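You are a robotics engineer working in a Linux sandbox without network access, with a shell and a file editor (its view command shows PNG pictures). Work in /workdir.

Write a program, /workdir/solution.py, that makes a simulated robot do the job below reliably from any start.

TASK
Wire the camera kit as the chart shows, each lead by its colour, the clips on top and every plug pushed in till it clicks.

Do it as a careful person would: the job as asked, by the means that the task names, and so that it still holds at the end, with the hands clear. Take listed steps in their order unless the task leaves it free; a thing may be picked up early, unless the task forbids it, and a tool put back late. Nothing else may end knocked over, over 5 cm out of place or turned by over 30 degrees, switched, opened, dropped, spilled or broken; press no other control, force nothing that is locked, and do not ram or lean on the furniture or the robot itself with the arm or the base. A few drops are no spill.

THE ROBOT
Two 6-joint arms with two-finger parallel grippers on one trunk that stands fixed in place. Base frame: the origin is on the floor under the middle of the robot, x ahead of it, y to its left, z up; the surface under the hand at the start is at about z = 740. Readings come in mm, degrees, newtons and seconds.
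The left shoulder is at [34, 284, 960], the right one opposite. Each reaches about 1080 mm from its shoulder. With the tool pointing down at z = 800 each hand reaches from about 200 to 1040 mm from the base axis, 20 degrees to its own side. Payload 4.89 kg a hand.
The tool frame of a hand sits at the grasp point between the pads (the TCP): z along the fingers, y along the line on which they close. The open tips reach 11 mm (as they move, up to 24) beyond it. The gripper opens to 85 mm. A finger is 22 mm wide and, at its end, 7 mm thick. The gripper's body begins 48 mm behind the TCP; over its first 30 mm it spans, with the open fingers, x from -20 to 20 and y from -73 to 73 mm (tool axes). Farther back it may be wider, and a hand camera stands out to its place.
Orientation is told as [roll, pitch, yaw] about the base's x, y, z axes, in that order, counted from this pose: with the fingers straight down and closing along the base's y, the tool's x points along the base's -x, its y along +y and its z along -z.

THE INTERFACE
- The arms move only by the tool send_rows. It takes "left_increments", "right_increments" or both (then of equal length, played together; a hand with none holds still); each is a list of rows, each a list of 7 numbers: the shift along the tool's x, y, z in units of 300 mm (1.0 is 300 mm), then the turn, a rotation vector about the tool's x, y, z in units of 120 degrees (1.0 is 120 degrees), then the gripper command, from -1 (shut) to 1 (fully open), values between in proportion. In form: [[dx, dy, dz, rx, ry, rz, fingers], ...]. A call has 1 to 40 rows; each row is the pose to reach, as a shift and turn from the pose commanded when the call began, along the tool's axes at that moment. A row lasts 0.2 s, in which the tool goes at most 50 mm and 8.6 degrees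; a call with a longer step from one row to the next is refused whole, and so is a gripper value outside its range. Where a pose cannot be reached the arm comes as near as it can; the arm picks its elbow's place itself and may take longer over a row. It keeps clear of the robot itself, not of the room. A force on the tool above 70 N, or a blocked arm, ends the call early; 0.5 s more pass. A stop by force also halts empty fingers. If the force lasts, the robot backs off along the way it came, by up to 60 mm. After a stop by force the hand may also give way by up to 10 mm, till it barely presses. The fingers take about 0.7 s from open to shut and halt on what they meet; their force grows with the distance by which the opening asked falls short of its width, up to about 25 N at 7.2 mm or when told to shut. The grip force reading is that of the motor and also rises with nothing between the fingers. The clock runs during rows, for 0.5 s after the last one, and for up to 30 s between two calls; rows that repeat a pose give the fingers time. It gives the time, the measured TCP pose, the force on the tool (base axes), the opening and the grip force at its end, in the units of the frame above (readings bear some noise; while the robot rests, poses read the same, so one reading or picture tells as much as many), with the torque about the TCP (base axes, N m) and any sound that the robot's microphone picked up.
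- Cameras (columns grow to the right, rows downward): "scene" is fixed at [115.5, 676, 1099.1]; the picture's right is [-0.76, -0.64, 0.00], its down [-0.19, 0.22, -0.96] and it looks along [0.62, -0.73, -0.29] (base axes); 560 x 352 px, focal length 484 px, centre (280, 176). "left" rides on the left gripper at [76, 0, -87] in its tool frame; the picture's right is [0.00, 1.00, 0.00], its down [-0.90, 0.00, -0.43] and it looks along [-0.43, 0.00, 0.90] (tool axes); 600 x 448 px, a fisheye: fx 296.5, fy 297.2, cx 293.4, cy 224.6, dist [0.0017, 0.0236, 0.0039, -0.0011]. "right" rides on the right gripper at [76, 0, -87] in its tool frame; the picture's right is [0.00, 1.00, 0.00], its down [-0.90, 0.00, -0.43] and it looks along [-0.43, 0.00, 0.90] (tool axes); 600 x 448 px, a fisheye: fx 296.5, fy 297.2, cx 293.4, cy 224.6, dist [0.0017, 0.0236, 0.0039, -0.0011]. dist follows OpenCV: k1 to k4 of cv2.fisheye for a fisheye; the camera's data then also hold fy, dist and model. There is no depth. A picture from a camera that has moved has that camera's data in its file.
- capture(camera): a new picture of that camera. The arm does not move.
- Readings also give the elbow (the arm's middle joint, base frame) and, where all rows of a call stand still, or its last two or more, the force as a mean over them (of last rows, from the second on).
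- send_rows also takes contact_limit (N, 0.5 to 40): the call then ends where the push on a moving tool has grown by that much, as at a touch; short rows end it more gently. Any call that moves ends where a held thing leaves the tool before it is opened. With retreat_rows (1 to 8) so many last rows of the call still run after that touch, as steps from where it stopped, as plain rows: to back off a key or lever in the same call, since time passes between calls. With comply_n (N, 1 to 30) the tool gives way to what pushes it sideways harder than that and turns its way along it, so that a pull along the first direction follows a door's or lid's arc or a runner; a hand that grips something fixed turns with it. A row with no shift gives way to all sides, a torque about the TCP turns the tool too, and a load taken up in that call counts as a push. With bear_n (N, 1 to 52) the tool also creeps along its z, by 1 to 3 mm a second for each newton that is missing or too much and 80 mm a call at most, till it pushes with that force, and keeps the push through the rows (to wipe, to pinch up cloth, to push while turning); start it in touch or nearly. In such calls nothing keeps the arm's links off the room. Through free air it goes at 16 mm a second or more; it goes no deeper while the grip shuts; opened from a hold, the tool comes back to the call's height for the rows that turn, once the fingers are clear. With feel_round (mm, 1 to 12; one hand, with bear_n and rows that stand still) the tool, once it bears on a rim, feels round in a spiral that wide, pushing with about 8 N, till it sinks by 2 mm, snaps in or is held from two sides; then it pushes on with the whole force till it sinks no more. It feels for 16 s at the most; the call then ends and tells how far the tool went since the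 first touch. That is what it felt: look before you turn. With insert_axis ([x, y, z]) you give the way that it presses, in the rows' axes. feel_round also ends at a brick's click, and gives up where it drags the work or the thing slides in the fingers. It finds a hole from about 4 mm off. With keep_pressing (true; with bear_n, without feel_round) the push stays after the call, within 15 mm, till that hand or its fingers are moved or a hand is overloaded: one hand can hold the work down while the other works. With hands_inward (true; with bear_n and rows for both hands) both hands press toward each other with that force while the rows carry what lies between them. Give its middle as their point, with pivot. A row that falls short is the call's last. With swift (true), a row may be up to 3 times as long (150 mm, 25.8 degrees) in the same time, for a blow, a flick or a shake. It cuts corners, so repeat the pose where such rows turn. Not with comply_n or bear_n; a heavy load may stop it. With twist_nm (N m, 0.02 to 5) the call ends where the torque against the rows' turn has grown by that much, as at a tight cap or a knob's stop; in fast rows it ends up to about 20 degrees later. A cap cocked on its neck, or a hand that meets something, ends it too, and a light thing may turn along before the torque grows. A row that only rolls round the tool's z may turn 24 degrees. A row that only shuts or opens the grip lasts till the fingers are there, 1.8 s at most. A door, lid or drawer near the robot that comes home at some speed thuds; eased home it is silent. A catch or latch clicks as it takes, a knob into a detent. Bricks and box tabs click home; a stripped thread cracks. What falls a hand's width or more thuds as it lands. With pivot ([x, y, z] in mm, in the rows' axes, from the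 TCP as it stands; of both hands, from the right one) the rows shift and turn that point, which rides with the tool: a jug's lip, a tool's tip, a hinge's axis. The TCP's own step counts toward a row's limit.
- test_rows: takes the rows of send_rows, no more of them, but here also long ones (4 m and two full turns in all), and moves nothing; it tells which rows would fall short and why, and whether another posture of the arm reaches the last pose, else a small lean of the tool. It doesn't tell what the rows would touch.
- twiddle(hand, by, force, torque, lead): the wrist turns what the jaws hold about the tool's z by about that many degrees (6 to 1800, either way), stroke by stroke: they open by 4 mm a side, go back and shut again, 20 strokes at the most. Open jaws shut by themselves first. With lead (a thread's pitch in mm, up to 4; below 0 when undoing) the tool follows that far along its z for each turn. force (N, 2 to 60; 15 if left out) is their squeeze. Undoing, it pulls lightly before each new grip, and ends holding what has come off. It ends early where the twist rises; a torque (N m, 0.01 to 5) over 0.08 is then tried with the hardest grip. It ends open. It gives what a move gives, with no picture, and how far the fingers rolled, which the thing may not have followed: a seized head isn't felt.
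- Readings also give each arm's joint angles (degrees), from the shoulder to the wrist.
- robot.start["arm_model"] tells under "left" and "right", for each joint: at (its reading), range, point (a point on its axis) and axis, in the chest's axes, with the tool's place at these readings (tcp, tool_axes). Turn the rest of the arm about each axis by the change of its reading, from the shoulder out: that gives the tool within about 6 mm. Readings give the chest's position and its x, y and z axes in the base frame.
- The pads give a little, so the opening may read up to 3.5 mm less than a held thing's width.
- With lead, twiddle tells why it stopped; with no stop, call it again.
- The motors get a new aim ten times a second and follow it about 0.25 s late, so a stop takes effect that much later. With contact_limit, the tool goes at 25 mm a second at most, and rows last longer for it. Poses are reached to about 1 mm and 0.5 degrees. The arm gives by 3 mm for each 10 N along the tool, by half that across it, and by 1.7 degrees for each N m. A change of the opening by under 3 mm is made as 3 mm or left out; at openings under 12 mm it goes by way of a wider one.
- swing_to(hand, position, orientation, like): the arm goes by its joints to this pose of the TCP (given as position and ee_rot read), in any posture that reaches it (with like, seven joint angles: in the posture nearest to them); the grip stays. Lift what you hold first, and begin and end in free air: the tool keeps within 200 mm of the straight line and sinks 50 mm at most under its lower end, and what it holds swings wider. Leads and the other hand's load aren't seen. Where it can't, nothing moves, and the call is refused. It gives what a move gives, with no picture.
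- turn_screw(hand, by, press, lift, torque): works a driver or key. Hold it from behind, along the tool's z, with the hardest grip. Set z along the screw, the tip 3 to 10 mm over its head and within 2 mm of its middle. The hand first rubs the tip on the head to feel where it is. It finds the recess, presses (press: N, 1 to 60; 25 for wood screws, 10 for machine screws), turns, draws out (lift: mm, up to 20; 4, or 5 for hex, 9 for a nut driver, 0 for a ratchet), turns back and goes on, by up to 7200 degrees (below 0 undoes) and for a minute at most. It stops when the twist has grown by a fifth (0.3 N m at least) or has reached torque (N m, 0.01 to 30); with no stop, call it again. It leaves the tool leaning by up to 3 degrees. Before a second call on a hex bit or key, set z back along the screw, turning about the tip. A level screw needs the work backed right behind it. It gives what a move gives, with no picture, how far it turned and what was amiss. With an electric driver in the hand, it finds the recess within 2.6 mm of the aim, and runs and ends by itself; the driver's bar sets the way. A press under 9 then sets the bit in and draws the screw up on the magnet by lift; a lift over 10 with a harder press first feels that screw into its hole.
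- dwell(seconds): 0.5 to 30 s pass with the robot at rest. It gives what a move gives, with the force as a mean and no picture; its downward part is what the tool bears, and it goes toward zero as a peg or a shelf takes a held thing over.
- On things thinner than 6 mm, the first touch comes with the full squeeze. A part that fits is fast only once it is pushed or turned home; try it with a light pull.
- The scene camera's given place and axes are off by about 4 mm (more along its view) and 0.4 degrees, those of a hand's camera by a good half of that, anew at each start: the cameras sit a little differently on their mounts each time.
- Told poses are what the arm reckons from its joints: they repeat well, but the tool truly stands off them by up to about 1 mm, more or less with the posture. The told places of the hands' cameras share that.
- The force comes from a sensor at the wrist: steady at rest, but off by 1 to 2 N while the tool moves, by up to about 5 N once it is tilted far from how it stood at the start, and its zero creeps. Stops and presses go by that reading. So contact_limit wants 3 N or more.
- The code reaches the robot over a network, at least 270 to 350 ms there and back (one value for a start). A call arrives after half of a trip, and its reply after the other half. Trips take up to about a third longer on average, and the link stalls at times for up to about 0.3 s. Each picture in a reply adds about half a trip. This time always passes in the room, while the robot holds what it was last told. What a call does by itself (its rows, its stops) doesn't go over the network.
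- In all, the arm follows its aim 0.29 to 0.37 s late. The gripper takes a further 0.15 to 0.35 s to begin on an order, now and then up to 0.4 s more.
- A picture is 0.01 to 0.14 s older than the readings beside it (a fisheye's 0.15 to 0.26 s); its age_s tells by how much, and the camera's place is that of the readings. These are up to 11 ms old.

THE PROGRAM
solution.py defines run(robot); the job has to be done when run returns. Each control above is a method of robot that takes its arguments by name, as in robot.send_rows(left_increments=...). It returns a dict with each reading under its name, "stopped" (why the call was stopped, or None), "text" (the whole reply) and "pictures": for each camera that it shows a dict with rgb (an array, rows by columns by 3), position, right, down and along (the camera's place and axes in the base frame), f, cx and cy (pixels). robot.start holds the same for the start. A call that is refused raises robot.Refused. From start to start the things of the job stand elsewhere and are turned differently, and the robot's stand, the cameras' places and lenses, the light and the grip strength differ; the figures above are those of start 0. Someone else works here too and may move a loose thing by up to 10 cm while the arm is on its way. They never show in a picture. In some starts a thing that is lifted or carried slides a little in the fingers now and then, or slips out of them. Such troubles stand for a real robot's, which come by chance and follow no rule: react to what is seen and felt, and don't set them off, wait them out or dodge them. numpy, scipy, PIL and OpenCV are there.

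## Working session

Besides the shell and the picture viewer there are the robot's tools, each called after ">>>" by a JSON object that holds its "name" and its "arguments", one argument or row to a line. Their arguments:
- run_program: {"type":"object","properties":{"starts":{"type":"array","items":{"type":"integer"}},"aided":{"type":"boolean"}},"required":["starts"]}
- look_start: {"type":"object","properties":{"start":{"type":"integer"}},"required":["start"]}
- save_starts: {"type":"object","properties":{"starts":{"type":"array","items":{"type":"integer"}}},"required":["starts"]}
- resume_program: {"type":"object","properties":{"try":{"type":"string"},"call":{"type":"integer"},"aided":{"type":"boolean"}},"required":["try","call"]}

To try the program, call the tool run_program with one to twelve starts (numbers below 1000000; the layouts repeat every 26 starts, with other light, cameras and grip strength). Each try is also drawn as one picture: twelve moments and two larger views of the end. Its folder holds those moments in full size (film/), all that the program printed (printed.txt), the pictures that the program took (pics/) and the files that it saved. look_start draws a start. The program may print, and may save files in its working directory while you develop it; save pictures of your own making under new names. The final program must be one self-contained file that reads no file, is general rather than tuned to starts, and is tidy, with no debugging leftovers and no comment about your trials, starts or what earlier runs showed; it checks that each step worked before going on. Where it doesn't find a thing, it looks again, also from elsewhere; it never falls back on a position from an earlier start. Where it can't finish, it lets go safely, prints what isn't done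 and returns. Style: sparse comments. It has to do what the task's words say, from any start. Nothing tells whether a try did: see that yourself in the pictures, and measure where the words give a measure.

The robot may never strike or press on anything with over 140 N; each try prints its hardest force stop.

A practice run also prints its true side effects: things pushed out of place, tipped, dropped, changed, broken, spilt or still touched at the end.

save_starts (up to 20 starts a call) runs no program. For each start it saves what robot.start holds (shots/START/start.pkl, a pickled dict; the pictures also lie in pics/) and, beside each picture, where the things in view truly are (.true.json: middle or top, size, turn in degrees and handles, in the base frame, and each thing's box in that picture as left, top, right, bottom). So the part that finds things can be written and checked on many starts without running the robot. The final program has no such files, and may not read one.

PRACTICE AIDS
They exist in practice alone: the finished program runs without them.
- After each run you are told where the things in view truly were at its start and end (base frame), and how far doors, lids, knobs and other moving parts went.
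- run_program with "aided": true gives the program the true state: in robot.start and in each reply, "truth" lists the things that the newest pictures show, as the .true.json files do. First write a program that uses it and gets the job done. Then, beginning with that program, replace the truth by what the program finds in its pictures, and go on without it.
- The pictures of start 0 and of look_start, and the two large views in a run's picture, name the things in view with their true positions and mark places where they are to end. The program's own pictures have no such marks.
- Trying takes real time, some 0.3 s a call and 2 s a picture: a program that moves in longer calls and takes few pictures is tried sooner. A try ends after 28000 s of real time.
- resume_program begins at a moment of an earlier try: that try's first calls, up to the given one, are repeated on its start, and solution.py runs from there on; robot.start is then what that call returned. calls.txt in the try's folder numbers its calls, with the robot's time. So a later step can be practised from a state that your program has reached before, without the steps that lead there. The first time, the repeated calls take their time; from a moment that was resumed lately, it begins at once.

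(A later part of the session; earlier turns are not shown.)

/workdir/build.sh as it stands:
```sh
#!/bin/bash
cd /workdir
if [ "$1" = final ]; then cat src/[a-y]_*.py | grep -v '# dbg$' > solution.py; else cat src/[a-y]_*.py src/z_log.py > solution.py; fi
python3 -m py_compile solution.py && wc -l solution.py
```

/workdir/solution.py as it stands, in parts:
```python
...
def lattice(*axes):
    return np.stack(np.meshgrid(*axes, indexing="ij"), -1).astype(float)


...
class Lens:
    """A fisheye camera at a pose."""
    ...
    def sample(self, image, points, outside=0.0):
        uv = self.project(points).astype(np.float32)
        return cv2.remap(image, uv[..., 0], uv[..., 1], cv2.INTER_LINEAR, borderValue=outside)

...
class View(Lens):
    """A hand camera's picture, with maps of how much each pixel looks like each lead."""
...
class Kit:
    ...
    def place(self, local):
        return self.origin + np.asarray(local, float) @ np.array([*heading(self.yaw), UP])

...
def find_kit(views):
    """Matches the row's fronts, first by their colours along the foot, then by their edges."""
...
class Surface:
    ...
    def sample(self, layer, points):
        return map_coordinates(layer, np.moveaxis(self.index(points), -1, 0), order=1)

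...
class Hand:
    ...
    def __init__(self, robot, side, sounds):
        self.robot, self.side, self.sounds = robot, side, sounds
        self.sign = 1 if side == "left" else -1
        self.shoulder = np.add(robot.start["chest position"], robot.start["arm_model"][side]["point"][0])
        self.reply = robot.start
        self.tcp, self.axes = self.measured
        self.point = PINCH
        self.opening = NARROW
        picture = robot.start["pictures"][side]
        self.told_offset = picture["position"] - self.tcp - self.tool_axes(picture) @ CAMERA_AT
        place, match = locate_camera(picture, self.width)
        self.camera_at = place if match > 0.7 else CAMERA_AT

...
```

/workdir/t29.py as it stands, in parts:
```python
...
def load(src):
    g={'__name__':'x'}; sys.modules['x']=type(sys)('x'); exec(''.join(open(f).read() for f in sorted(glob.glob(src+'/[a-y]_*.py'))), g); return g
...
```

```bash
cd /workdir; grep -n -B6 -A4 "carry failed" runs/035_start120/say.txt | cut -c1-200; ls start0/pics shots | head -50; python3 - <<'EOF'
import cv2,glob
fs=sorted(glob.glob('runs/035_start12[0-9]/film/*'))
print(fs[:14])
im=cv2.imread(sorted(glob.glob('runs/035_start120/film/*'))[0]); print(im.shape)
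im2=cv2.imread(sorted(glob.glob('runs/035_start123/film/*'))[0])
import numpy as np
h,w=im.shape[:2]
a=cv2.resize(im[:int(h*.8),:int(w*.45)],None,fx=2.6,fy=2.6,interpolation=cv2.INTER_CUBIC)
b=cv2.resize(im2[:int(h*.8),:int(w*.45)],None,fx=2.6,fy=2.6,interpolation=cv2.INTER_CUBIC)
cv2.imwrite('v/chart.png',np.hstack([a,b]))
EOF
```

```text
26-[57] order ('red', 'blue', 'black', 'yellow') {'gre>red': 0.2} E {'red>yel': 1.5}
27-[59] red 0 [([-153.0, 57.0], -25, 0.88)]
28-[62]   close DOOR [-152.    55.4] -24 0.88 [ 0. 82.] ('left', 0, True, -5.0)
29-[65]   take 6.0 13.9
30-[66]   snag 90 [ 2.1 -3.1 -2.7] [-101.  118.  137.]
31-[67]   snag 0 [ 2.1 -3.8 -1.1] [-81. 177.  49.]
32:[68]   carry failed [ 0.2  0.  -0.3] 13.9 None
33-[72] order ('red', 'blue', 'black', 'yellow') {'yel>red': 0.2} E {'red>yel': 1.6}
34-[74] red 1 [([-127.0, 154.0], 17, 0.87)]
35-[76]   close DOOR [-127.4  154.1] 16 0.87 [  0. 210.] ('left', 0, True, -5.0)
36-[79]   take 5.1 13.9
shots:
0
1
10
11
12
13
14
15
16
17
18
19
2
20
21
22
23
24
25
3
4
5
6
7
8
9

start0/pics:
000_left.json
000_left.png
000_right.json
000_right.png
000_scene.json
000_scene.png
['runs/035_start120/film/00_0s.png', 'runs/035_start120/film/01_35s.png', 'runs/035_start120/film/02_65s.png', 'runs/035_start120/film/03_93s.png', 'runs/035_start120/film/04_133s.png', 'runs/035_start120/film/05_169s.png', 'runs/035_start120/film/06_215s.png', 'runs/035_start120/film/07_278s.png', 'runs/035_start120/film/08_343s.png', 'runs/035_start120/film/09_424s.png', 'runs/035_start120/film/10_529s.png', 'runs/035_start120/film/11_648s.png', 'runs/035_start123/film/00_0s.png', 'runs/035_start123/film/01_30s.png']
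(400, 640, 3)
```

View /workdir/v/chart.png

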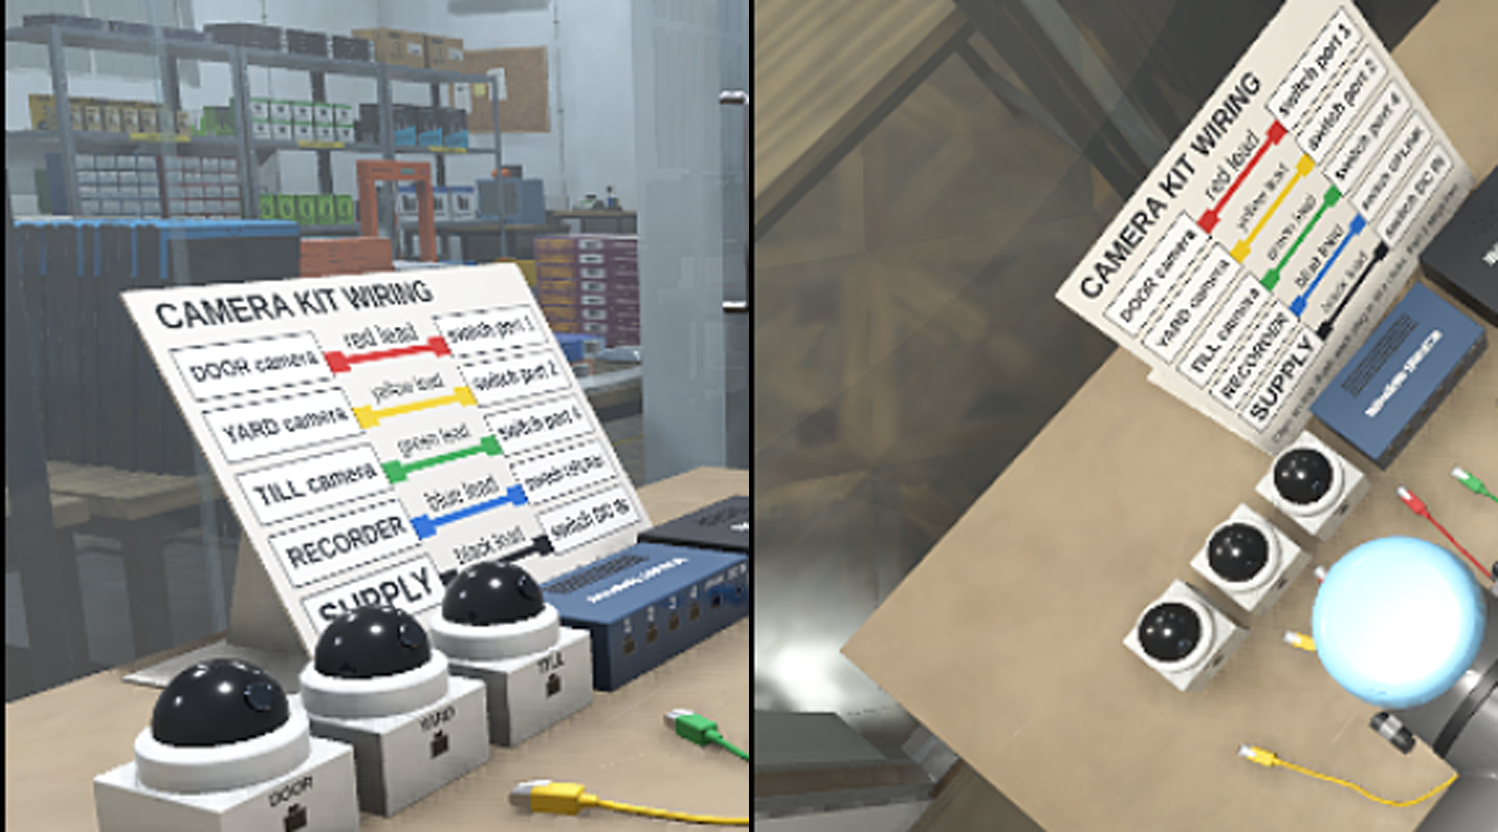

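```bash
cd /workdir; cat t29.py | head -30; ls surv | head -40; ls runs/035_start120/pics | head
```

```text
"""Offline: orders and crossings from the pickled surveys, old sources against new."""
import glob, pickle, sys, numpy as np, collections
def load(src):
    g={'__name__':'x'}; sys.modules['x']=type(sys)('x'); exec(''.join(open(f).read() for f in sorted(glob.glob(src+'/[a-y]_*.py'))), g); return g
def job_of(g,n):
    o,yaw,layers,photo,loose=pickle.load(open(n,'rb'))
    job=object.__new__(g['Job']); job.kit=g['Kit'](o,yaw); s=job.surface=g['Surface'](job.kit)
    s.layers={k:v.astype(np.float32) for k,v in layers.items()}; s.photo=photo.astype(np.float32)
    job.loose={c:[g['Plug'](c,*p,True) for p in ps] for c,ps in loose.items()}; job.plugged={}; job.setbacks=dict.fromkeys(loose,0); job.lead=None
    return job
def order(g,n):
    out=[]; g['print']=lambda *a: out.append(a); job=job_of(g,n); job.next_lead(); return job, out[0]
if __name__=='__main__':
    old,new=load('old/src_v9'),load('src')
    by=collections.defaultdict(list)
    for n in glob.glob('surv/*.pkl'): by[int(n.split('start')[1][:-4])%26].append(n)
    short=lambda o:''.join({'black':'K'}.get(c,c[0].upper()) for c in o)
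    for k in sorted(by):
        if sys.argv[1:] and str(k) not in sys.argv[1:]: continue
        for n in sorted(by[k]):
            _,a=order(old,n); job,b=order(new,n)
            cs={c:job.course(job.paired(p)) for c,p in job.loose.items() if len(p)==2}; txt=''
            names=list(cs)
            for i,c in enumerate(names):
                for d in names[i+1:]:
                    xs=[f"{job.surface.share:.1f}{'+' if s>0 else '-'}" for p,t,s in job.surface.crossings(cs[c],cs[d])]
                    if xs: txt+=f" {short([c,d])}:"+','.join(xs)
            print(k,n[5:-4].replace('start',''),short(a[1]),short(b[1]),txt, '' if len(cs)==5 else 'miss')
016_start16.pkl
016_start17.pkl
016_start18.pkl
016_start19.pkl
016_start20.pkl
016_start21.pkl
016_start22.pkl
016_start23.pkl
016_start24.pkl
016_start25.pkl
016_start3.pkl
016_start6.pkl
017_start23.pkl
017_start26.pkl
017_start27.pkl
017_start28.pkl
017_start30.pkl
017_start31.pkl
017_start33.pkl
017_start34.pkl
017_start35.pkl
017_start36.pkl
017_start37.pkl
017_start38.pkl
020_start28.pkl
020_start34.pkl
020_start39.pkl
020_start40.pkl
020_start41.pkl
020_start42.pkl
020_start43.pkl
020_start44.pkl
020_start53.pkl
020_start54.pkl
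020_start56.pkl
020_start60.pkl
021_start45.pkl
021_start46.pkl
021_start47.pkl
021_start48.pkl
000_left.json
000_left.png
000_right.json
000_right.png
000_scene.json
000_scene.png
002_left.json
002_left.png
003_right.json
003_right.png
```

```bash
cd /workdir; cat > t30.py <<'EOF'
"""Montage of the chart and of the device fronts, rectified from the survey pictures, for each layout."""
import glob, json, re, pickle, sys, numpy as np, cv2
import solution as S
runs={}
for d in sorted(glob.glob('runs/028_*')+glob.glob('runs/02[0-2]_*')+glob.glob('runs/034_*')+glob.glob('runs/035_*')):
    if glob.glob(d+'/pics/002_left.png'): runs[int(d.split('start')[1])%26]=d
def view(f):
    j=json.load(open(f[:-4]+'.json')); j['rgb']=cv2.imread(f)
    return S.Lens(j,np.array(j['position']),np.array([j['right'],j['down'],j['along']])),j['rgb']
tiles=[];fronts=[]
for k in range(26):
    d=runs[k]; fs=[d+'/pics/002_left.png',d+'/pics/003_right.png']
    vs=[]
    for f in fs:
        l,im=view(f); p=dict(l.picture); p['rgb']=im[...,::-1].copy(); vs.append(S.View(p,l.origin,l.axes))
    kit=S.find_kit(vs)
    u=np.arange(190,-340,-1.7); v=np.arange(170,-170,-1.7)
    g=S.lattice(v,u); t=np.radians(25)
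    pts=kit.place(np.stack([236+g[...,0]*np.sin(t),g[...,1],133+g[...,0]*np.cos(t)],-1))
    c=kit.place([236,-73,133]); l,im=min((view(f) for f in fs),key=lambda x:abs(x[0].origin[1]-c[1]))
    tile=l.sample(im,pts); cv2.putText(tile,str(k),(3,16),0,0.6,(0,0,255),2); tiles.append(tile)
h,w=tiles[0].shape[:2]; tiles+= [np.zeros_like(tiles[0])]*4
cv2.imwrite('v/charts.png',np.vstack([np.hstack(tiles[i:i+6]) for i in range(0,30,6)]))
print(h,w)
EOF
python3 t30.py
```

```text
200 312
```

View /workdir/v/charts.png

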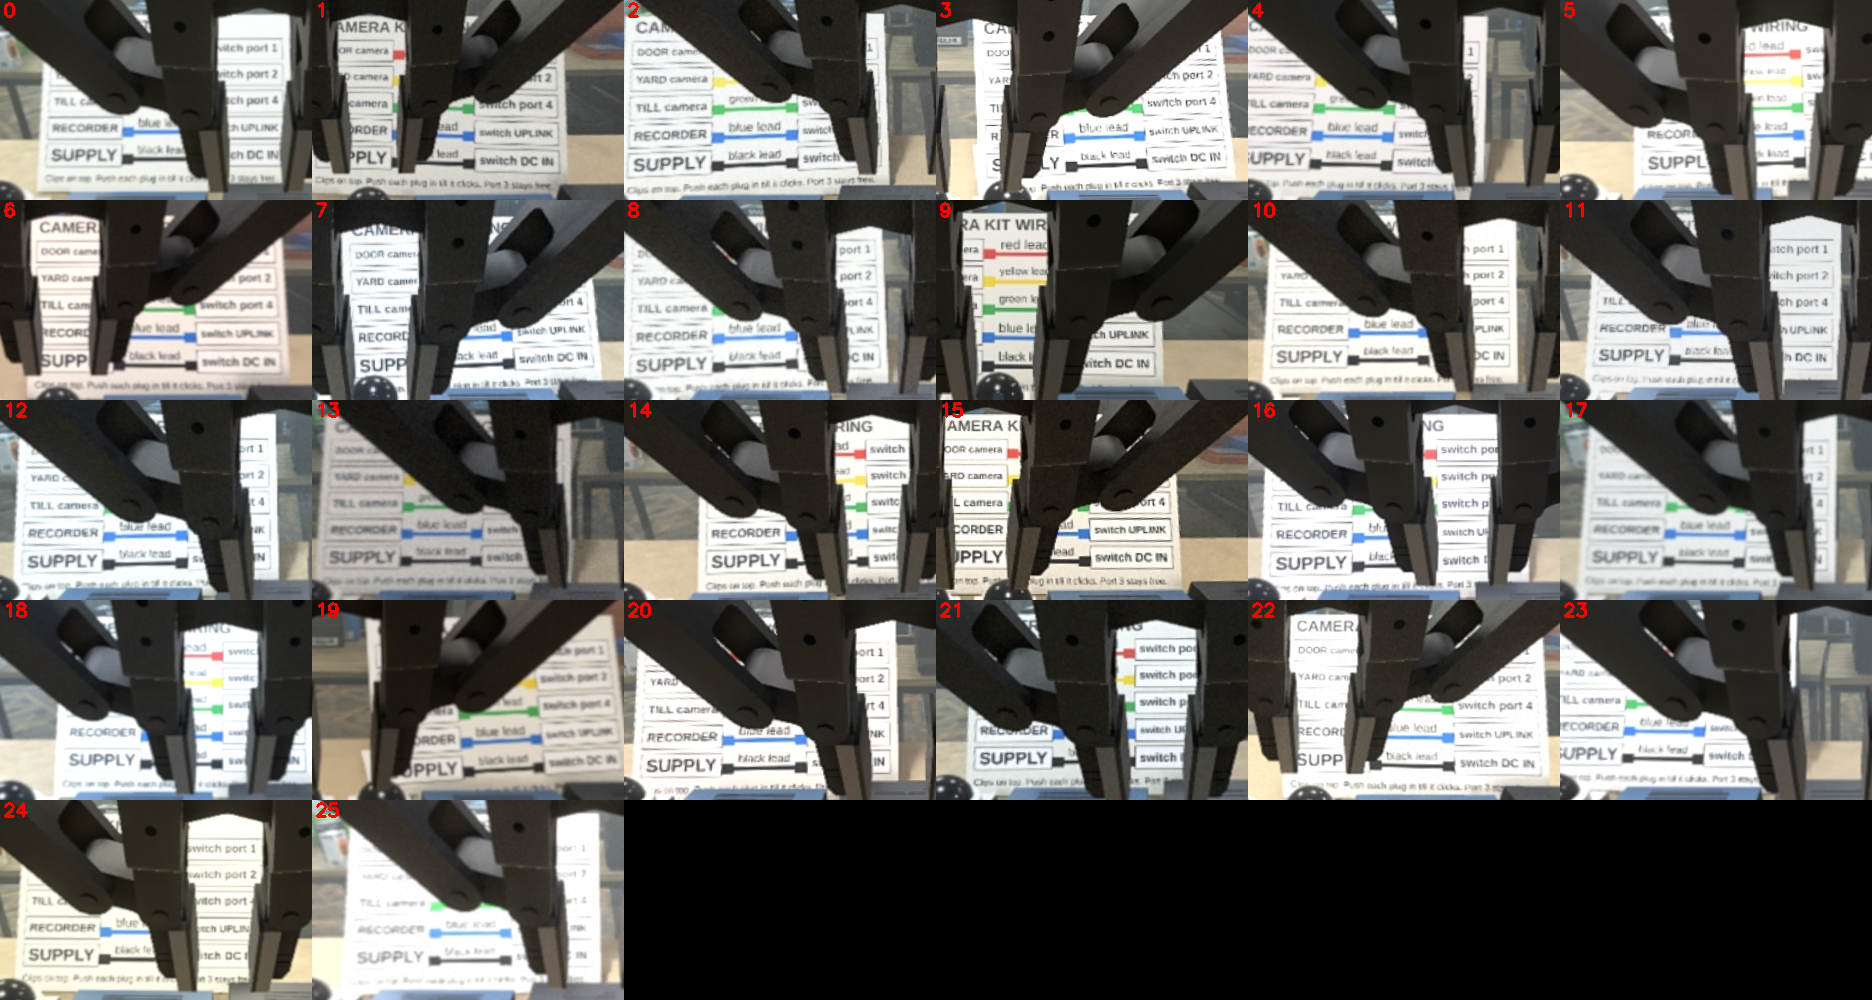

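```bash
cd /workdir; ./build.sh final; grep -c "dbg\|pickle\|open(" solution.py; grep -n "open(" solution.py; md5sum solution.py; cp solution.py old/final_v11.py
```

```text
1468 solution.py
0
bc4b73ca7787237a922208abeca07a57  solution.py
```

>>> {"name": "run_program", "arguments": {
  "starts": [182,183,184,185,186,187,188,189,190,191,192,193]
}}

```text
start 182: the program ran to its end; ended at 604 s after 279 calls; force stops 0; side effects: none; picture: runs/036_start182/film.png
truly, at the start (base frame, mm): red lead middle [562.0, 169.0, 743.0]; red plug middle [701.0, 219.0, 747.0], turned -95.0 degrees; red plug middle [674.0, 71.0, 746.0], turned -104.0 degrees; yellow lead middle [586.0, 266.0, 744.0]; yellow plug middle [670.0, 380.0, 746.0], turned -63.0 degrees; yellow plug middle [731.0, 268.0, 746.0], turned -63.0 degrees; green lead middle [664.0, -15.0, 743.0]; green plug middle [775.0, 74.0, 746.0], turned -78.0 degrees; green plug middle [803.0, -51.0, 746.0], turned -78.0 degrees; blue lead middle [523.0, -109.0, 743.0]; blue plug middle [641.0, -40.0, 747.0], turned -89.0 degrees; blue plug middle [660.0, -162.0, 746.0], turned -86.0 degrees; black lead middle [651.0, -342.0, 743.0]; black plug middle [791.0, -365.0, 746.0], turned -126.0 degrees; black plug middle [716.0, -468.0, 746.0], turned -126.0 degrees
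truly, at the end (base frame, mm): red lead middle [710.0, 192.0, 751.0]; red plug middle [819.0, 340.0, 766.0], turned -90.0 degrees; red plug middle [819.0, 45.0, 766.0], turned -90.0 degrees; yellow lead middle [697.0, 123.0, 753.0]; yellow plug middle [819.0, 235.0, 766.0], turned -90.0 degrees; yellow plug middle [819.0, 16.0, 766.0], turned -90.0 degrees; green lead middle [693.0, 47.0, 751.0]; green plug middle [819.0, 130.0, 766.0], turned -90.0 degrees; green plug middle [819.0, -42.0, 766.0], turned -90.0 degrees; blue lead middle [692.0, -135.0, 750.0]; blue plug middle [819.0, -73.0, 766.0], turned -90.0 degrees; blue plug middle [819.0, -205.0, 766.0], turned -90.0 degrees; black lead middle [707.0, -248.0, 752.0]; black plug middle [817.0, -108.0, 766.0], turned -90.0 degrees

start 183: the program ran to its end; ended at 629 s after 295 calls; force stops 0; side effects: none; picture: runs/036_start183/film.png
truly, at the start (base frame, mm): red lead middle [535.0, 192.0, 744.0]; red plug middle [646.0, 285.0, 747.0], turned -76.0 degrees; red plug middle [674.0, 154.0, 746.0], turned -79.0 degrees; yellow lead middle [610.0, 435.0, 743.0]; yellow plug middle [746.0, 479.0, 746.0], turned -99.0 degrees; yellow plug middle [726.0, 352.0, 746.0], turned -99.0 degrees; green lead middle [595.0, 193.0, 744.0]; green plug middle [738.0, 176.0, 746.0], turned -125.0 degrees; green plug middle [666.0, 69.0, 747.0], turned -122.0 degrees; blue lead middle [562.0, -20.0, 744.0]; blue plug middle [699.0, -23.0, 746.0], turned -121.0 degrees; blue plug middle [643.0, -149.0, 746.0], turned -124.0 degrees; black lead middle [505.0, -150.0, 743.0]; black plug middle [602.0, -27.0, 746.0], turned -54.0 degrees; black plug middle [643.0, -192.0, 746.0], turned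 -81.0 degrees
truly, at the end (base frame, mm): red lead middle [660.0, 337.0, 753.0]; red plug middle [769.0, 490.0, 766.0], turned -90.0 degrees; red plug middle [769.0, 195.0, 766.0], turned -90.0 degrees; yellow lead middle [653.0, 300.0, 753.0]; yellow plug middle [769.0, 385.0, 766.0], turned -90.0 degrees; yellow plug middle [768.0, 166.0, 766.0], turned -90.0 degrees; green lead middle [643.0, 187.0, 751.0]; green plug middle [768.0, 280.0, 766.0], turned -90.0 degrees; green plug middle [769.0, 108.0, 766.0], turned -90.0 degrees; blue lead middle [641.0, 11.0, 751.0]; blue plug middle [769.0, 77.0, 766.0], turned -90.0 degrees; blue plug middle [769.0, -55.0, 766.0], turned -90.0 degrees; black lead middle [657.0, -100.0, 750.0]; black plug middle [767.0, 42.0, 766.0], turned -90.0 degrees; black plug middle [767.0, -242.0, 766.0], turned -90.0 degrees

start 184: the program ran to its end; ended at 948 s after 427 calls; force stops 0; side effects: none; picture: runs/036_start184/film.png
truly, at the start (base frame, mm): red lead middle [528.0, 233.0, 744.0]; red plug middle [671.0, 234.0, 746.0], turned -116.0 degrees; red plug middle [615.0, 119.0, 747.0], turned -116.0 degrees; yellow lead middle [582.0, 363.0, 743.0]; yellow plug middle [714.0, 419.0, 746.0], turned -94.0 degrees; yellow plug middle [705.0, 291.0, 746.0], turned -94.0 degrees; green lead middle [595.0, 157.0, 743.0]; green plug middle [737.0, 176.0, 746.0], turned -109.0 degrees; green plug middle [696.0, 55.0, 746.0], turned -109.0 degrees; blue lead middle [479.0, -130.0, 743.0]; blue plug middle [547.0, -4.0, 746.0], turned -55.0 degrees; blue plug middle [620.0, -109.0, 746.0], turned -56.0 degrees; black lead middle [462.0, -235.0, 744.0]; black plug middle [591.0, -177.0,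 747.0], turned -90.0 degrees; black plug middle [586.0, -306.0, 746.0], turned -96.0 degrees
truly, at the end (base frame, mm): red lead middle [660.0, 243.0, 752.0]; red plug middle [769.0, 390.0, 766.0], turned -90.0 degrees; red plug middle [769.0, 95.0, 766.0], turned -90.0 degrees; yellow lead middle [649.0, 173.0, 754.0]; yellow plug middle [769.0, 285.0, 766.0], turned -90.0 degrees; yellow plug middle [768.0, 66.0, 766.0], turned -90.0 degrees; green lead middle [643.0, 97.0, 750.0]; green plug middle [769.0, 180.0, 766.0], turned -90.0 degrees; green plug middle [768.0, 8.0, 766.0], turned -90.0 degrees; blue lead middle [641.0, -85.0, 751.0]; blue plug middle [769.0, -23.0, 766.0], turned -90.0 degrees; blue plug middle [769.0, -155.0, 766.0], turned -90.0 degrees; black lead middle [657.0, -200.0, 750.0]; black plug middle [767.0, -58.0, 766.0], turned -90.0 degrees; black plug middle [767.0, -342.0, 766.0], turned -90.0 degrees

start 185: the program ran to its end; ended at 620 s after 277 calls; force stops 0; side effects: none; picture: runs/036_start185/film.png
truly, at the start (base frame, mm): red lead middle [572.0, 109.0, 744.0]; red plug middle [705.0, 190.0, 746.0], turned -81.0 degrees; red plug middle [694.0, 49.0, 746.0], turned -84.0 degrees; yellow lead middle [528.0, 427.0, 743.0]; yellow plug middle [662.0, 476.0, 746.0], turned -97.0 degrees; yellow plug middle [648.0, 349.0, 746.0], turned -97.0 degrees; green lead middle [621.0, 6.0, 744.0]; green plug middle [710.0, 116.0, 746.0], turned -69.0 degrees; green plug middle [765.0, 2.0, 746.0], turned -66.0 degrees; blue lead middle [622.0, -119.0, 743.0]; blue plug middle [740.0, -37.0, 747.0], turned -83.0 degrees; blue plug middle [758.0, -168.0, 746.0], turned -83.0 degrees; black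 lead middle [553.0, -111.0, 745.0]; black plug middle [694.0, -92.0, 747.0], turned -104.0 degrees; black plug middle [653.0, -210.0, 746.0], turned -109.0 degrees
truly, at the end (base frame, mm): red lead middle [710.0, 292.0, 750.0]; red plug middle [819.0, 440.0, 766.0], turned -90.0 degrees; red plug middle [819.0, 145.0, 766.0], turned -90.0 degrees; yellow lead middle [697.0, 223.0, 752.0]; yellow plug middle [819.0, 335.0, 766.0], turned -90.0 degrees; yellow plug middle [818.0, 116.0, 766.0], turned -90.0 degrees; green lead middle [697.0, 121.0, 751.0]; green plug middle [819.0, 230.0, 766.0], turned -90.0 degrees; green plug middle [818.0, 58.0, 766.0], turned -90.0 degrees; blue lead middle [693.0, -32.0, 751.0]; blue plug middle [819.0, 27.0, 766.0], turned -90.0 degrees; blue plug middle [819.0, -105.0, 766.0], turned -90.0 degrees; black lead middle [707.0, -149.0, 752.0]; black plug middle [817.0, -8.0, 766.0], turned -90.0 degrees; black plug middle [817.0, -292.0, 766.0], turned -90.0 degrees

start 186: the program ran to its end; ended at 593 s after 276 calls; force stops 0; side effects: none; picture: runs/036_start186/film.png
truly, at the start (base frame, mm): red lead middle [668.0, 51.0, 744.0]; red plug middle [789.0, 128.0, 746.0], turned -84.0 degrees; red plug middle [802.0, 0.0, 746.0], turned -84.0 degrees; yellow lead middle [570.0, 165.0, 743.0]; yellow plug middle [673.0, 265.0, 746.0], turned -72.0 degrees; yellow plug middle [712.0, 143.0, 746.0], turned -72.0 degrees; green lead middle [579.0, -55.0, 743.0]; green plug middle [689.0, 36.0, 746.0], turned -77.0 degrees; green plug middle [718.0, -89.0, 746.0], turned -77.0 degrees; blue lead middle [656.0, -184.0, 743.0]; blue plug middle [792.0, -141.0, 746.0], turned -99.0 degrees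; blue plug middle [772.0, -268.0, 746.0], turned -99.0 degrees; black lead middle [542.0, -213.0, 744.0]; black plug middle [684.0, -219.0, 746.0], turned -119.0 degrees; black plug middle [621.0, -330.0, 746.0], turned -119.0 degrees
truly, at the end (base frame, mm): red lead middle [719.0, 169.0, 754.0]; red plug middle [819.0, 340.0, 766.0], turned -90.0 degrees; red plug middle [819.0, 45.0, 766.0], turned -90.0 degrees; yellow lead middle [697.0, 132.0, 752.0]; yellow plug middle [819.0, 235.0, 766.0], turned -90.0 degrees; yellow plug middle [818.0, 16.0, 766.0], turned -90.0 degrees; green lead middle [693.0, 41.0, 751.0]; green plug middle [819.0, 130.0, 766.0], turned -90.0 degrees; green plug middle [819.0, -42.0, 766.0], turned -90.0 degrees; blue lead middle [694.0, -160.0, 751.0]; blue plug middle [819.0, -73.0, 766.0], turned -90.0 degrees; blue plug middle [819.0, -205.0, 766.0], turned -90.0 degrees; black lead middle [714.0, -229.0, 754.0]; black plug middle [817.0, -108.0, 766.0], turned -90.0 degrees; black plug middle [817.0, -392.0, 766.0], turned -90.0 degrees

start 187: the program ran to its end; ended at 540 s after 261 calls; force stops 0; side effects: none; picture: runs/036_start187/film.png
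truly, at the start (base frame, mm): red lead middle [609.0, 45.0, 744.0]; red plug middle [748.0, 83.0, 746.0], turned -100.0 degrees; red plug middle [723.0, -40.0, 746.0], turned -101.0 degrees; yellow lead middle [673.0, 314.0, 743.0]; yellow plug middle [816.0, 308.0, 746.0], turned -119.0 degrees; yellow plug middle [755.0, 196.0, 746.0], turned -119.0 degrees; green lead middle [680.0, 16.0, 743.0]; green plug middle [830.0, 61.0, 746.0], turned -97.0 degrees; green plug middle [782.0, -63.0, 746.0], turned -91.0 degrees; blue lead middle [635.0, -303.0, 743.0]; blue plug middle [737.0, -202.0, 746.0], turned -72.0 degrees; blue plug middle [776.0, -324.0, 746.0], turned -72.0 degrees; black lead middle [692.0, -474.0, 743.0]; black plug middle [789.0, -371.0, 746.0], turned -70.0 degrees; black plug middle [832.0, -491.0, 746.0], turned -70.0 degrees
truly, at the end (base frame, mm): red lead middle [761.0, 133.0, 753.0]; red plug middle [868.0, 290.0, 766.0], turned -90.0 degrees; red plug middle [868.0, -5.0, 766.0], turned -90.0 degrees; yellow lead middle [752.0, 98.0, 752.0]; yellow plug middle [868.0, 185.0, 766.0], turned -90.0 degrees; yellow plug middle [868.0, -34.0, 766.0], turned -90.0 degrees; green lead middle [744.0, 3.0, 750.0]; green plug middle [868.0, 80.0, 766.0], turned -90.0 degrees; green plug middle [868.0, -92.0, 766.0], turned -90.0 degrees; blue lead middle [742.0, -185.0, 750.0]; blue plug middle [868.0, -123.0, 766.0], turned -90.0 degrees; blue plug middle [869.0, -255.0, 766.0], turned -90.0 degrees; black lead middle [757.0, -300.0, 751.0]; black plug middle [867.0, -158.0, 766.0], turned -90.0 degrees; black plug middle [867.0, -442.0, 766.0], turned -90.0 degrees

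start 188: the program ran to its end; ended at 622 s after 287 calls; force stops 0; side effects: none; picture: runs/036_start188/film.png
truly, at the start (base frame, mm): red lead middle [604.0, 158.0, 744.0]; red plug middle [721.0, 236.0, 746.0], turned -80.0 degrees; red plug middle [743.0, 111.0, 746.0], turned -86.0 degrees; yellow lead middle [570.0, 520.0, 743.0]; yellow plug middle [714.0, 517.0, 746.0], turned -118.0 degrees; yellow plug middle [654.0, 404.0, 746.0], turned -118.0 degrees; green lead middle [582.0, 58.0, 744.0]; green plug middle [727.0, 68.0, 747.0], turned -115.0 degrees; green plug middle [672.0, -52.0, 746.0], turned -109.0 degrees; blue lead middle [531.0, -72.0, 744.0]; blue plug middle [635.0, 41.0, 747.0], turned -67.0 degrees; blue plug middle [669.0, -103.0, 746.0], turned -75.0 degrees; black lead middle [566.0, -243.0, 743.0]; black plug middle [674.0, -151.0, 746.0], turned -76.0 degrees; black plug middle [704.0, -276.0, 746.0], turned -76.0 degrees
truly, at the end (base frame, mm): red lead middle [660.0, 337.0, 752.0]; red plug middle [769.0, 490.0, 766.0], turned -90.0 degrees; red plug middle [768.0, 195.0, 766.0], turned -90.0 degrees; yellow lead middle [654.0, 301.0, 750.0]; yellow plug middle [768.0, 385.0, 766.0], turned -90.0 degrees; yellow plug middle [768.0, 166.0, 766.0], turned -90.0 degrees; green lead middle [645.0, 176.0, 751.0]; green plug middle [769.0, 280.0, 766.0], turned -90.0 degrees; green plug middle [769.0, 108.0, 766.0], turned -90.0 degrees; blue lead middle [644.0, 29.0, 751.0]; blue plug middle [768.0, 77.0, 766.0], turned -90.0 degrees; blue plug middle [769.0, -55.0, 766.0], turned -90.0 degrees; black lead middle [657.0, -100.0, 751.0]; black plug middle [767.0, 42.0, 765.0], turned -90.0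 degrees; black plug middle [767.0, -242.0, 766.0], turned -90.0 degrees

start 189: the program ran to its end; ended at 597 s after 261 calls; force stops 0; side effects: none; picture: runs/036_start189/film.png
truly, at the start (base frame, mm): red lead middle [703.0, 214.0, 743.0]; red plug middle [842.0, 247.0, 746.0], turned -103.0 degrees; red plug middle [813.0, 122.0, 746.0], turned -103.0 degrees; yellow lead middle [662.0, 532.0, 743.0]; yellow plug middle [799.0, 575.0, 746.0], turned -99.0 degrees; yellow plug middle [779.0, 449.0, 746.0], turned -99.0 degrees; green lead middle [718.0, 116.0, 744.0]; green plug middle [840.0, 191.0, 746.0], turned -85.0 degrees; green plug middle [851.0, 64.0, 746.0], turned -85.0 degrees; blue lead middle [608.0, -52.0, 743.0]; blue plug middle [733.0, 18.0, 746.0], turned -87.0 degrees; blue plug middle [740.0, -110.0, 746.0], turned -87.0 degrees; black lead middle [595.0, -99.0, 744.0]; black plug middle [733.0, -65.0, 746.0], turned -101.0 degrees; black plug middle [707.0, -170.0, 746.0], turned -96.0 degrees
truly, at the end (base frame, mm): red lead middle [764.0, 325.0, 756.0]; red plug middle [869.0, 490.0, 766.0], turned -90.0 degrees; red plug middle [869.0, 195.0, 766.0], turned -90.0 degrees; yellow lead middle [749.0, 293.0, 755.0]; yellow plug middle [869.0, 385.0, 766.0], turned -90.0 degrees; yellow plug middle [869.0, 166.0, 766.0], turned -90.0 degrees; green lead middle [743.0, 197.0, 751.0]; green plug middle [869.0, 280.0, 766.0], turned -90.0 degrees; green plug middle [869.0, 108.0, 766.0], turned -90.0 degrees; blue lead middle [742.0, 17.0, 750.0]; blue plug middle [869.0, 77.0, 766.0], turned -90.0 degrees; blue plug middle [869.0, -55.0, 766.0], turned -90.0 degrees; black lead middle [757.0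, -101.0, 752.0]; black plug middle [867.0, 42.0, 766.0], turned -89.0 degrees; black plug middle [867.0, -242.0, 766.0], turned -90.0 degrees

start 190: the program ran to its end; ended at 708 s after 318 calls; force stops 0; side effects: none; picture: runs/036_start190/film.png
truly, at the start (base frame, mm): red lead middle [662.0, 49.0, 747.0]; red plug middle [799.0, 109.0, 746.0], turned -100.0 degrees; red plug middle [776.0, -17.0, 746.0], turned -100.0 degrees; yellow lead middle [523.0, 125.0, 744.0]; yellow plug middle [621.0, 245.0, 746.0], turned -60.0 degrees; yellow plug middle [654.0, 116.0, 746.0], turned -62.0 degrees; green lead middle [558.0, -12.0, 743.0]; green plug middle [665.0, 40.0, 747.0], turned -101.0 degrees; green plug middle [703.0, -72.0, 746.0], turned -89.0 degrees; blue lead middle [660.0, -245.0, 744.0]; blue plug middle [751.0, -135.0, 746.0], turned -66.0 degrees; blue plug middle [803.0, -252.0, 746.0], turned -66.0 degrees; black lead middle [596.0, -312.0, 743.0]; black plug middle [715.0, -235.0, 746.0], turned -84.0 degrees; black plug middle [728.0, -363.0, 746.0], turned -84.0 degrees
truly, at the end (base frame, mm): red lead middle [711.0, 186.0, 751.0]; red plug middle [819.0, 340.0, 766.0], turned -90.0 degrees; red plug middle [819.0, 45.0, 766.0], turned -90.0 degrees; yellow lead middle [699.0, 117.0, 753.0]; yellow plug middle [819.0, 235.0, 766.0], turned -90.0 degrees; yellow plug middle [818.0, 16.0, 766.0], turned -90.0 degrees; green lead middle [694.0, 57.0, 751.0]; green plug middle [819.0, 130.0, 766.0], turned -90.0 degrees; green plug middle [819.0, -42.0, 766.0], turned -90.0 degrees; blue lead middle [692.0, -135.0, 750.0]; blue plug middle [819.0, -73.0, 766.0], turned -90.0 degrees; blue plug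 middle [819.0, -205.0, 766.0], turned -90.0 degrees; black lead middle [707.0, -250.0, 752.0]; black plug middle [817.0, -108.0, 766.0], turned -90.0 degrees; black plug middle [817.0, -392.0, 766.0], turned -90.0 degrees

start 191: the program ran to its end; ended at 623 s after 281 calls; force stops 0; side effects: none; picture: runs/036_start191/film.png
truly, at the start (base frame, mm): red lead middle [684.0, 348.0, 743.0]; red plug middle [827.0, 349.0, 746.0], turned -116.0 degrees; red plug middle [772.0, 234.0, 746.0], turned -116.0 degrees; yellow lead middle [708.0, 288.0, 748.0]; yellow plug middle [789.0, 405.0, 747.0], turned -62.0 degrees; yellow plug middle [848.0, 292.0, 746.0], turned -62.0 degrees; green lead middle [692.0, -52.0, 744.0]; green plug middle [783.0, 60.0, 746.0], turned -65.0 degrees; green plug middle [834.0, -58.0, 746.0], turned -67.0 degrees; blue lead middle [604.0, -27.0, 744.0]; blue plug middle [684.0, 91.0, 746.0], turned -62.0 degrees; blue plug middle [748.0, -21.0, 746.0], turned -61.0 degrees; black lead middle [682.0, -189.0, 744.0]; black plug middle [822.0, -169.0, 746.0], turned -108.0 degrees; black plug middle [782.0, -291.0, 746.0], turned -109.0 degrees
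truly, at the end (base frame, mm): red lead middle [759.0, 341.0, 752.0]; red plug middle [869.0, 490.0, 766.0], turned -90.0 degrees; red plug middle [869.0, 195.0, 766.0], turned -90.0 degrees; yellow lead middle [749.0, 279.0, 752.0]; yellow plug middle [869.0, 385.0, 766.0], turned -90.0 degrees; yellow plug middle [868.0, 166.0, 766.0], turned -90.0 degrees; green lead middle [760.0, 148.0, 755.0]; green plug middle [869.0, 280.0, 766.0], turned -90.0 degrees; green plug middle [869.0, 108.0, 766.0], turned -90.0 degrees; blue lead middle [761.0, 59.0, 750.0]; blue plug middle [869.0, 77.0, 766.0], turned -90.0 degrees; blue plug middle [869.0, -55.0, 766.0], turned -90.0 degrees; black lead middle [773.0, -67.0, 757.0]; black plug middle [867.0, 42.0, 766.0], turned -90.0 degrees; black plug middle [867.0, -242.0, 766.0], turned -91.0 degrees

start 192: the program ran to its end; ended at 588 s after 264 calls; force stops 0; side effects: none; picture: runs/036_start192/film.png
truly, at the start (base frame, mm): red lead middle [557.0, 25.0, 744.0]; red plug middle [669.0, 109.0, 746.0], turned -80.0 degrees; red plug middle [698.0, -12.0, 747.0], turned -81.0 degrees; yellow lead middle [557.0, 234.0, 743.0]; yellow plug middle [690.0, 286.0, 746.0], turned -95.0 degrees; yellow plug middle [679.0, 158.0, 746.0], turned -95.0 degrees; green lead middle [661.0, 12.0, 743.0]; green plug middle [775.0, 100.0, 746.0], turned -79.0 degrees; green plug middle [799.0, -26.0, 746.0], turned -78.0 degrees; blue lead middle [651.0, -132.0, 743.0]; blue plug middle [782.0, -73.0, 746.0], turned -92.0 degrees; blue plug middle [777.0, -201.0, 746.0], turned -92.0 degrees; black lead middle [524.0, -384.0, 743.0]; black plug middle [646.0, -312.0, 746.0], turned -86.0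 degrees; black plug middle [654.0, -440.0, 746.0], turned -86.0 degrees
truly, at the end (base frame, mm): red lead middle [719.0, 169.0, 755.0]; red plug middle [819.0, 340.0, 766.0], turned -90.0 degrees; red plug middle [819.0, 45.0, 766.0], turned -90.0 degrees; yellow lead middle [697.0, 134.0, 753.0]; yellow plug middle [819.0, 235.0, 766.0], turned -90.0 degrees; yellow plug middle [818.0, 16.0, 766.0], turned -90.0 degrees; green lead middle [693.0, 47.0, 751.0]; green plug middle [819.0, 130.0, 766.0], turned -90.0 degrees; green plug middle [819.0, -42.0, 766.0], turned -90.0 degrees; blue lead middle [692.0, -135.0, 750.0]; blue plug middle [819.0, -73.0, 766.0], turned -90.0 degrees; blue plug middle [819.0, -205.0, 766.0], turned -90.0 degrees; black lead middle [707.0, -250.0, 752.0]; black plug middle [817.0, -108.0, 766.0], turned -90.0 degrees; black plug middle [817.0, -392.0, 766.0], turned -90.0 degrees

start 193: the program ran to its end; ended at 624 s after 283 calls; force stops 0; side effects: none; picture: runs/036_start193/film.png
truly, at the start (base frame, mm): red lead middle [682.0, 71.0, 744.0]; red plug middle [773.0, 115.0, 746.0], turned -70.0 degrees; red plug middle [816.0, -5.0, 746.0], turned -70.0 degrees; yellow lead middle [562.0, 208.0, 743.0]; yellow plug middle [694.0, 262.0, 746.0], turned -94.0 degrees; yellow plug middle [685.0, 135.0, 746.0], turned -94.0 degrees; green lead middle [673.0, -168.0, 744.0]; green plug middle [770.0, -66.0, 746.0], turned -69.0 degrees; green plug middle [818.0, -184.0, 746.0], turned -70.0 degrees; blue lead middle [556.0, -123.0, 743.0]; blue plug middle [682.0, -56.0, 746.0], turned -88.0 degrees; blue plug middle [685.0, -183.0, 746.0], turned -88.0 degrees; black lead middle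 [609.0, -363.0, 743.0]; black plug middle [694.0, -258.0, 746.0], turned -69.0 degrees; black plug middle [750.0, -355.0, 746.0], turned -61.0 degrees
truly, at the end (base frame, mm): red lead middle [774.0, 217.0, 749.0]; red plug middle [869.0, 340.0, 766.0], turned -90.0 degrees; red plug middle [869.0, 45.0, 766.0], turned -90.0 degrees; yellow lead middle [747.0, 127.0, 751.0]; yellow plug middle [869.0, 235.0, 766.0], turned -90.0 degrees; yellow plug middle [868.0, 16.0, 766.0], turned -90.0 degrees; green lead middle [743.0, 44.0, 752.0]; green plug middle [869.0, 130.0, 766.0], turned -90.0 degrees; green plug middle [868.0, -42.0, 766.0], turned -90.0 degrees; blue lead middle [742.0, -135.0, 750.0]; blue plug middle [868.0, -73.0, 766.0], turned -90.0 degrees; blue plug middle [869.0, -205.0, 766.0], turned -90.0 degrees; black lead middle [757.0, -250.0, 751.0]; black plug middle [867.0, -108.0, 765.0], turned -90.0 degrees; black plug middle [867.0, -392.0, 766.0], turned -90.0 degrees
```

```bash
cd /workdir; ls runs/036_start184; head -c 1500 runs/036_start184/calls.txt; echo; for d in runs/036_*; do echo $d $(wc -c < $d/printed.txt) snaps $(grep -c snap $d/calls.txt) pops $(grep -c "pop" $d/calls.txt) thud $(grep -c thud $d/calls.txt) left $(grep -ci "left the\|slip\|leaves" $d/calls.txt); done; ls runs/036_start184/pics | grep png | tr '\n' ' '; cat rp.py
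```

```text
calls.txt
film
film.png
pics
printed.txt
solution.py
1 3.2 s send_rows
2 3.5 s capture
3 4.0 s capture
4 6.3 s send_rows
5 6.6 s capture
6 7.1 s capture
7 18.4 s send_rows
8 19.8 s send_rows
9 20.1 s capture
10 24.0 s send_rows
11 24.4 s capture
12 27.8 s send_rows
13 30.2 s send_rows
14 31.4 s send_rows
15 33.1 s send_rows
16 42.7 s send_rows
17 43.1 s capture
18 44.8 s send_rows
19 47.4 s send_rows
20 49.8 s send_rows
21 50.9 s send_rows
22 53.4 s send_rows
23 54.8 s send_rows
24 56.1 s send_rows
25 58.8 s send_rows
26 59.1 s capture
27 63.4 s send_rows
28 63.7 s capture
29 67.1 s send_rows
30 69.5 s send_rows
31 70.7 s send_rows
32 72.2 s send_rows
33 85.7 s send_rows
34 86.0 s capture
35 87.8 s send_rows
36 90.3 s send_rows
37 92.7 s send_rows
38 93.9 s send_rows
39 96.3 s send_rows
40 97.7 s send_rows
41 99.0 s send_rows
42 102.1 s send_rows
43 102.5 s capture
44 106.4 s send_rows
45 106.8 s capture
46 109.8 s send_rows
47 110.2 s capture
48 112.9 s send_rows
49 115.4 s send_rows
50 116.6 s send_rows
51 118.1 s send_rows
52 124.1 s send_rows
53 124.5 s capture
54 126.2 s send_rows
55 128.8 s send_rows
56 131.2 s send_rows
57 132.3 s send_rows
58 134.7 s send_rows
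59 136.1 s send_rows
60 137.5 s send_rows
61 140.1 s send_rows
62 140.4 s capture
63 144.4 s send_rows
64 144.8 s capture
65 148.8 s send_rows
66 151.4 s send_rows
67 152.6 s send_rows
68 154.1 s send_rows
69 160.1 s send_rows
70 160.4 s capture
71 162.2 s send_rows
72 164.7 s send_rows
73 167.1 s send_rows
74 168.3 s send_rows
75 170.2 s send_rows
76 171.6 s send
runs/036_start182 0 snaps 0 pops 0 thud 0 left 0
runs/036_start183 0 snaps 0 pops 0 thud 0 left 0
runs/036_start184 0 snaps 0 pops 0 thud 0 left 0
runs/036_start185 0 snaps 0 pops 0 thud 0 left 0
runs/036_start186 0 snaps 0 pops 0 thud 0 left 0
runs/036_start187 0 snaps 0 pops 0 thud 0 left 0
runs/036_start188 0 snaps 0 pops 0 thud 0 left 0
runs/036_start189 0 snaps 0 pops 0 thud 0 left 0
runs/036_start190 0 snaps 0 pops 0 thud 0 left 0
runs/036_start191 0 snaps 0 pops 0 thud 0 left 0
runs/036_start192 0 snaps 0 pops 0 thud 0 left 0
runs/036_start193 0 snaps 0 pops 0 thud 0 left 0
000_left.png 000_right.png 000_scene.png 002_left.png 003_right.png 006_left.png 007_right.png 011_left.png 014_left.png 022_left.png 033_left.png 036_left.png 044_left.png 055_left.png 058_left.png 060_left.png 068_left.png 079_left.png 081_left.png 089_left.png 099_left.png 102_left.png 109_left.png 119_left.png 121_left.png 124_left.png 126_left.png 128_left.png 131_left.png 133_left.png 135_left.png 139_right.png 141_right.png 148_right.png 157_right.png 159_right.png 167_right.png 175_right.png 178_right.png 185_right.png 194_right.png 197_right.png 202_right.png 213_left.png 215_left.png 218_left.png 227_left.png 229_left.png 232_left.png 241_left.png 243_left.png 245_left.png 259_left.png 261_left.png 263_left.png 276_left.png 278_left.png 280_left.png 293_left.png 295_left.png 297_left.png 299_left.png 312_left.png 314_left.png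 316_left.png 329_left.png 331_left.png 333_left.png 346_left.png 348_left.png 360_left.png 362_left.png 375_left.png 377_left.png 383_left.png """Offline replay helpers: pictures of a run by call number."""
import glob, pickle, re, cv2, numpy as np
exec(''.join(open(f).read() for f in sorted(glob.glob('/workdir/src/[a-y]_*.py'))))
import lib
def rgb(path): return cv2.imread(path)[:, :, ::-1].copy()
class Run:
    def __init__(s, name):
        s.name = name; d = f'/workdir/runs/{name}'
        s.start, s.log = pickle.load(open(d + '/log.pkl', 'rb'))
        files = [f for f in sorted(glob.glob(d + '/pics/*.png')) if '/000_' not in f]
        calls = [i + 1 for i, x in enumerate(s.log) if x[0] == 'capture']
        s.files = dict(zip(calls, files)); s.calls = calls
        for c in s.start['pictures']: s.start['pictures'][c]['rgb'] = rgb(f'{d}/pics/000_{c}.png')
        s.hands = {}
        for side in ('left', 'right'):
            s.hands[side] = Hand(s, side, [])
        s._kit = None
    def capture(s, camera):
        r = dict(s.log[s.cur - 1][2]); r['pictures'] = {camera: dict(r['pictures'][camera], rgb=rgb(s.files[s.cur]))}
        return r
    def view(s, call):
        s.cur = call; side = s.log[call - 1][1]['camera']
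        return s.hands[side].look()
    def truth(s, call): return s.log[call - 1][2].get('truth', [])
    @property
    def kit(s):
        if s._kit is None: s._kit = find_kit([s.view(c) for c in s.calls[:2]])
        return s._kit
def sheet(ims, cols, path, labels=None):
    ims = [np.ascontiguousarray(i) for i in ims]
    if labels:
        for i, l in zip(ims, labels): cv2.putText(i, str(l), (4, 16), 0, .55, (255, 255, 255), 3); cv2.putText(i, str(l), (4, 16), 0, .55, (0, 0, 0), 1)
    while len(ims) % cols: ims.append(np.zeros_like(ims[0]))
    lib.save(path, np.vstack([np.hstack(ims[i:i + cols]) for i in range(0, len(ims), cols)]))
if __name__ == '__main__':
    import sys
    ims = []; lab = []
    for a in sys.argv[1:]:
        n, cs = a.split(':'); r = Run(n)
        for c in cs.split(','):
            c = max(k for k in r.calls if k <= int(c)); ims.append(rgb(r.files[int(c)])[::-1, ::-1]); lab.append(f'{n} {c}')
    sheet(ims, 2 if len(ims) < 5 else 3, 'v/s.png', lab)
```

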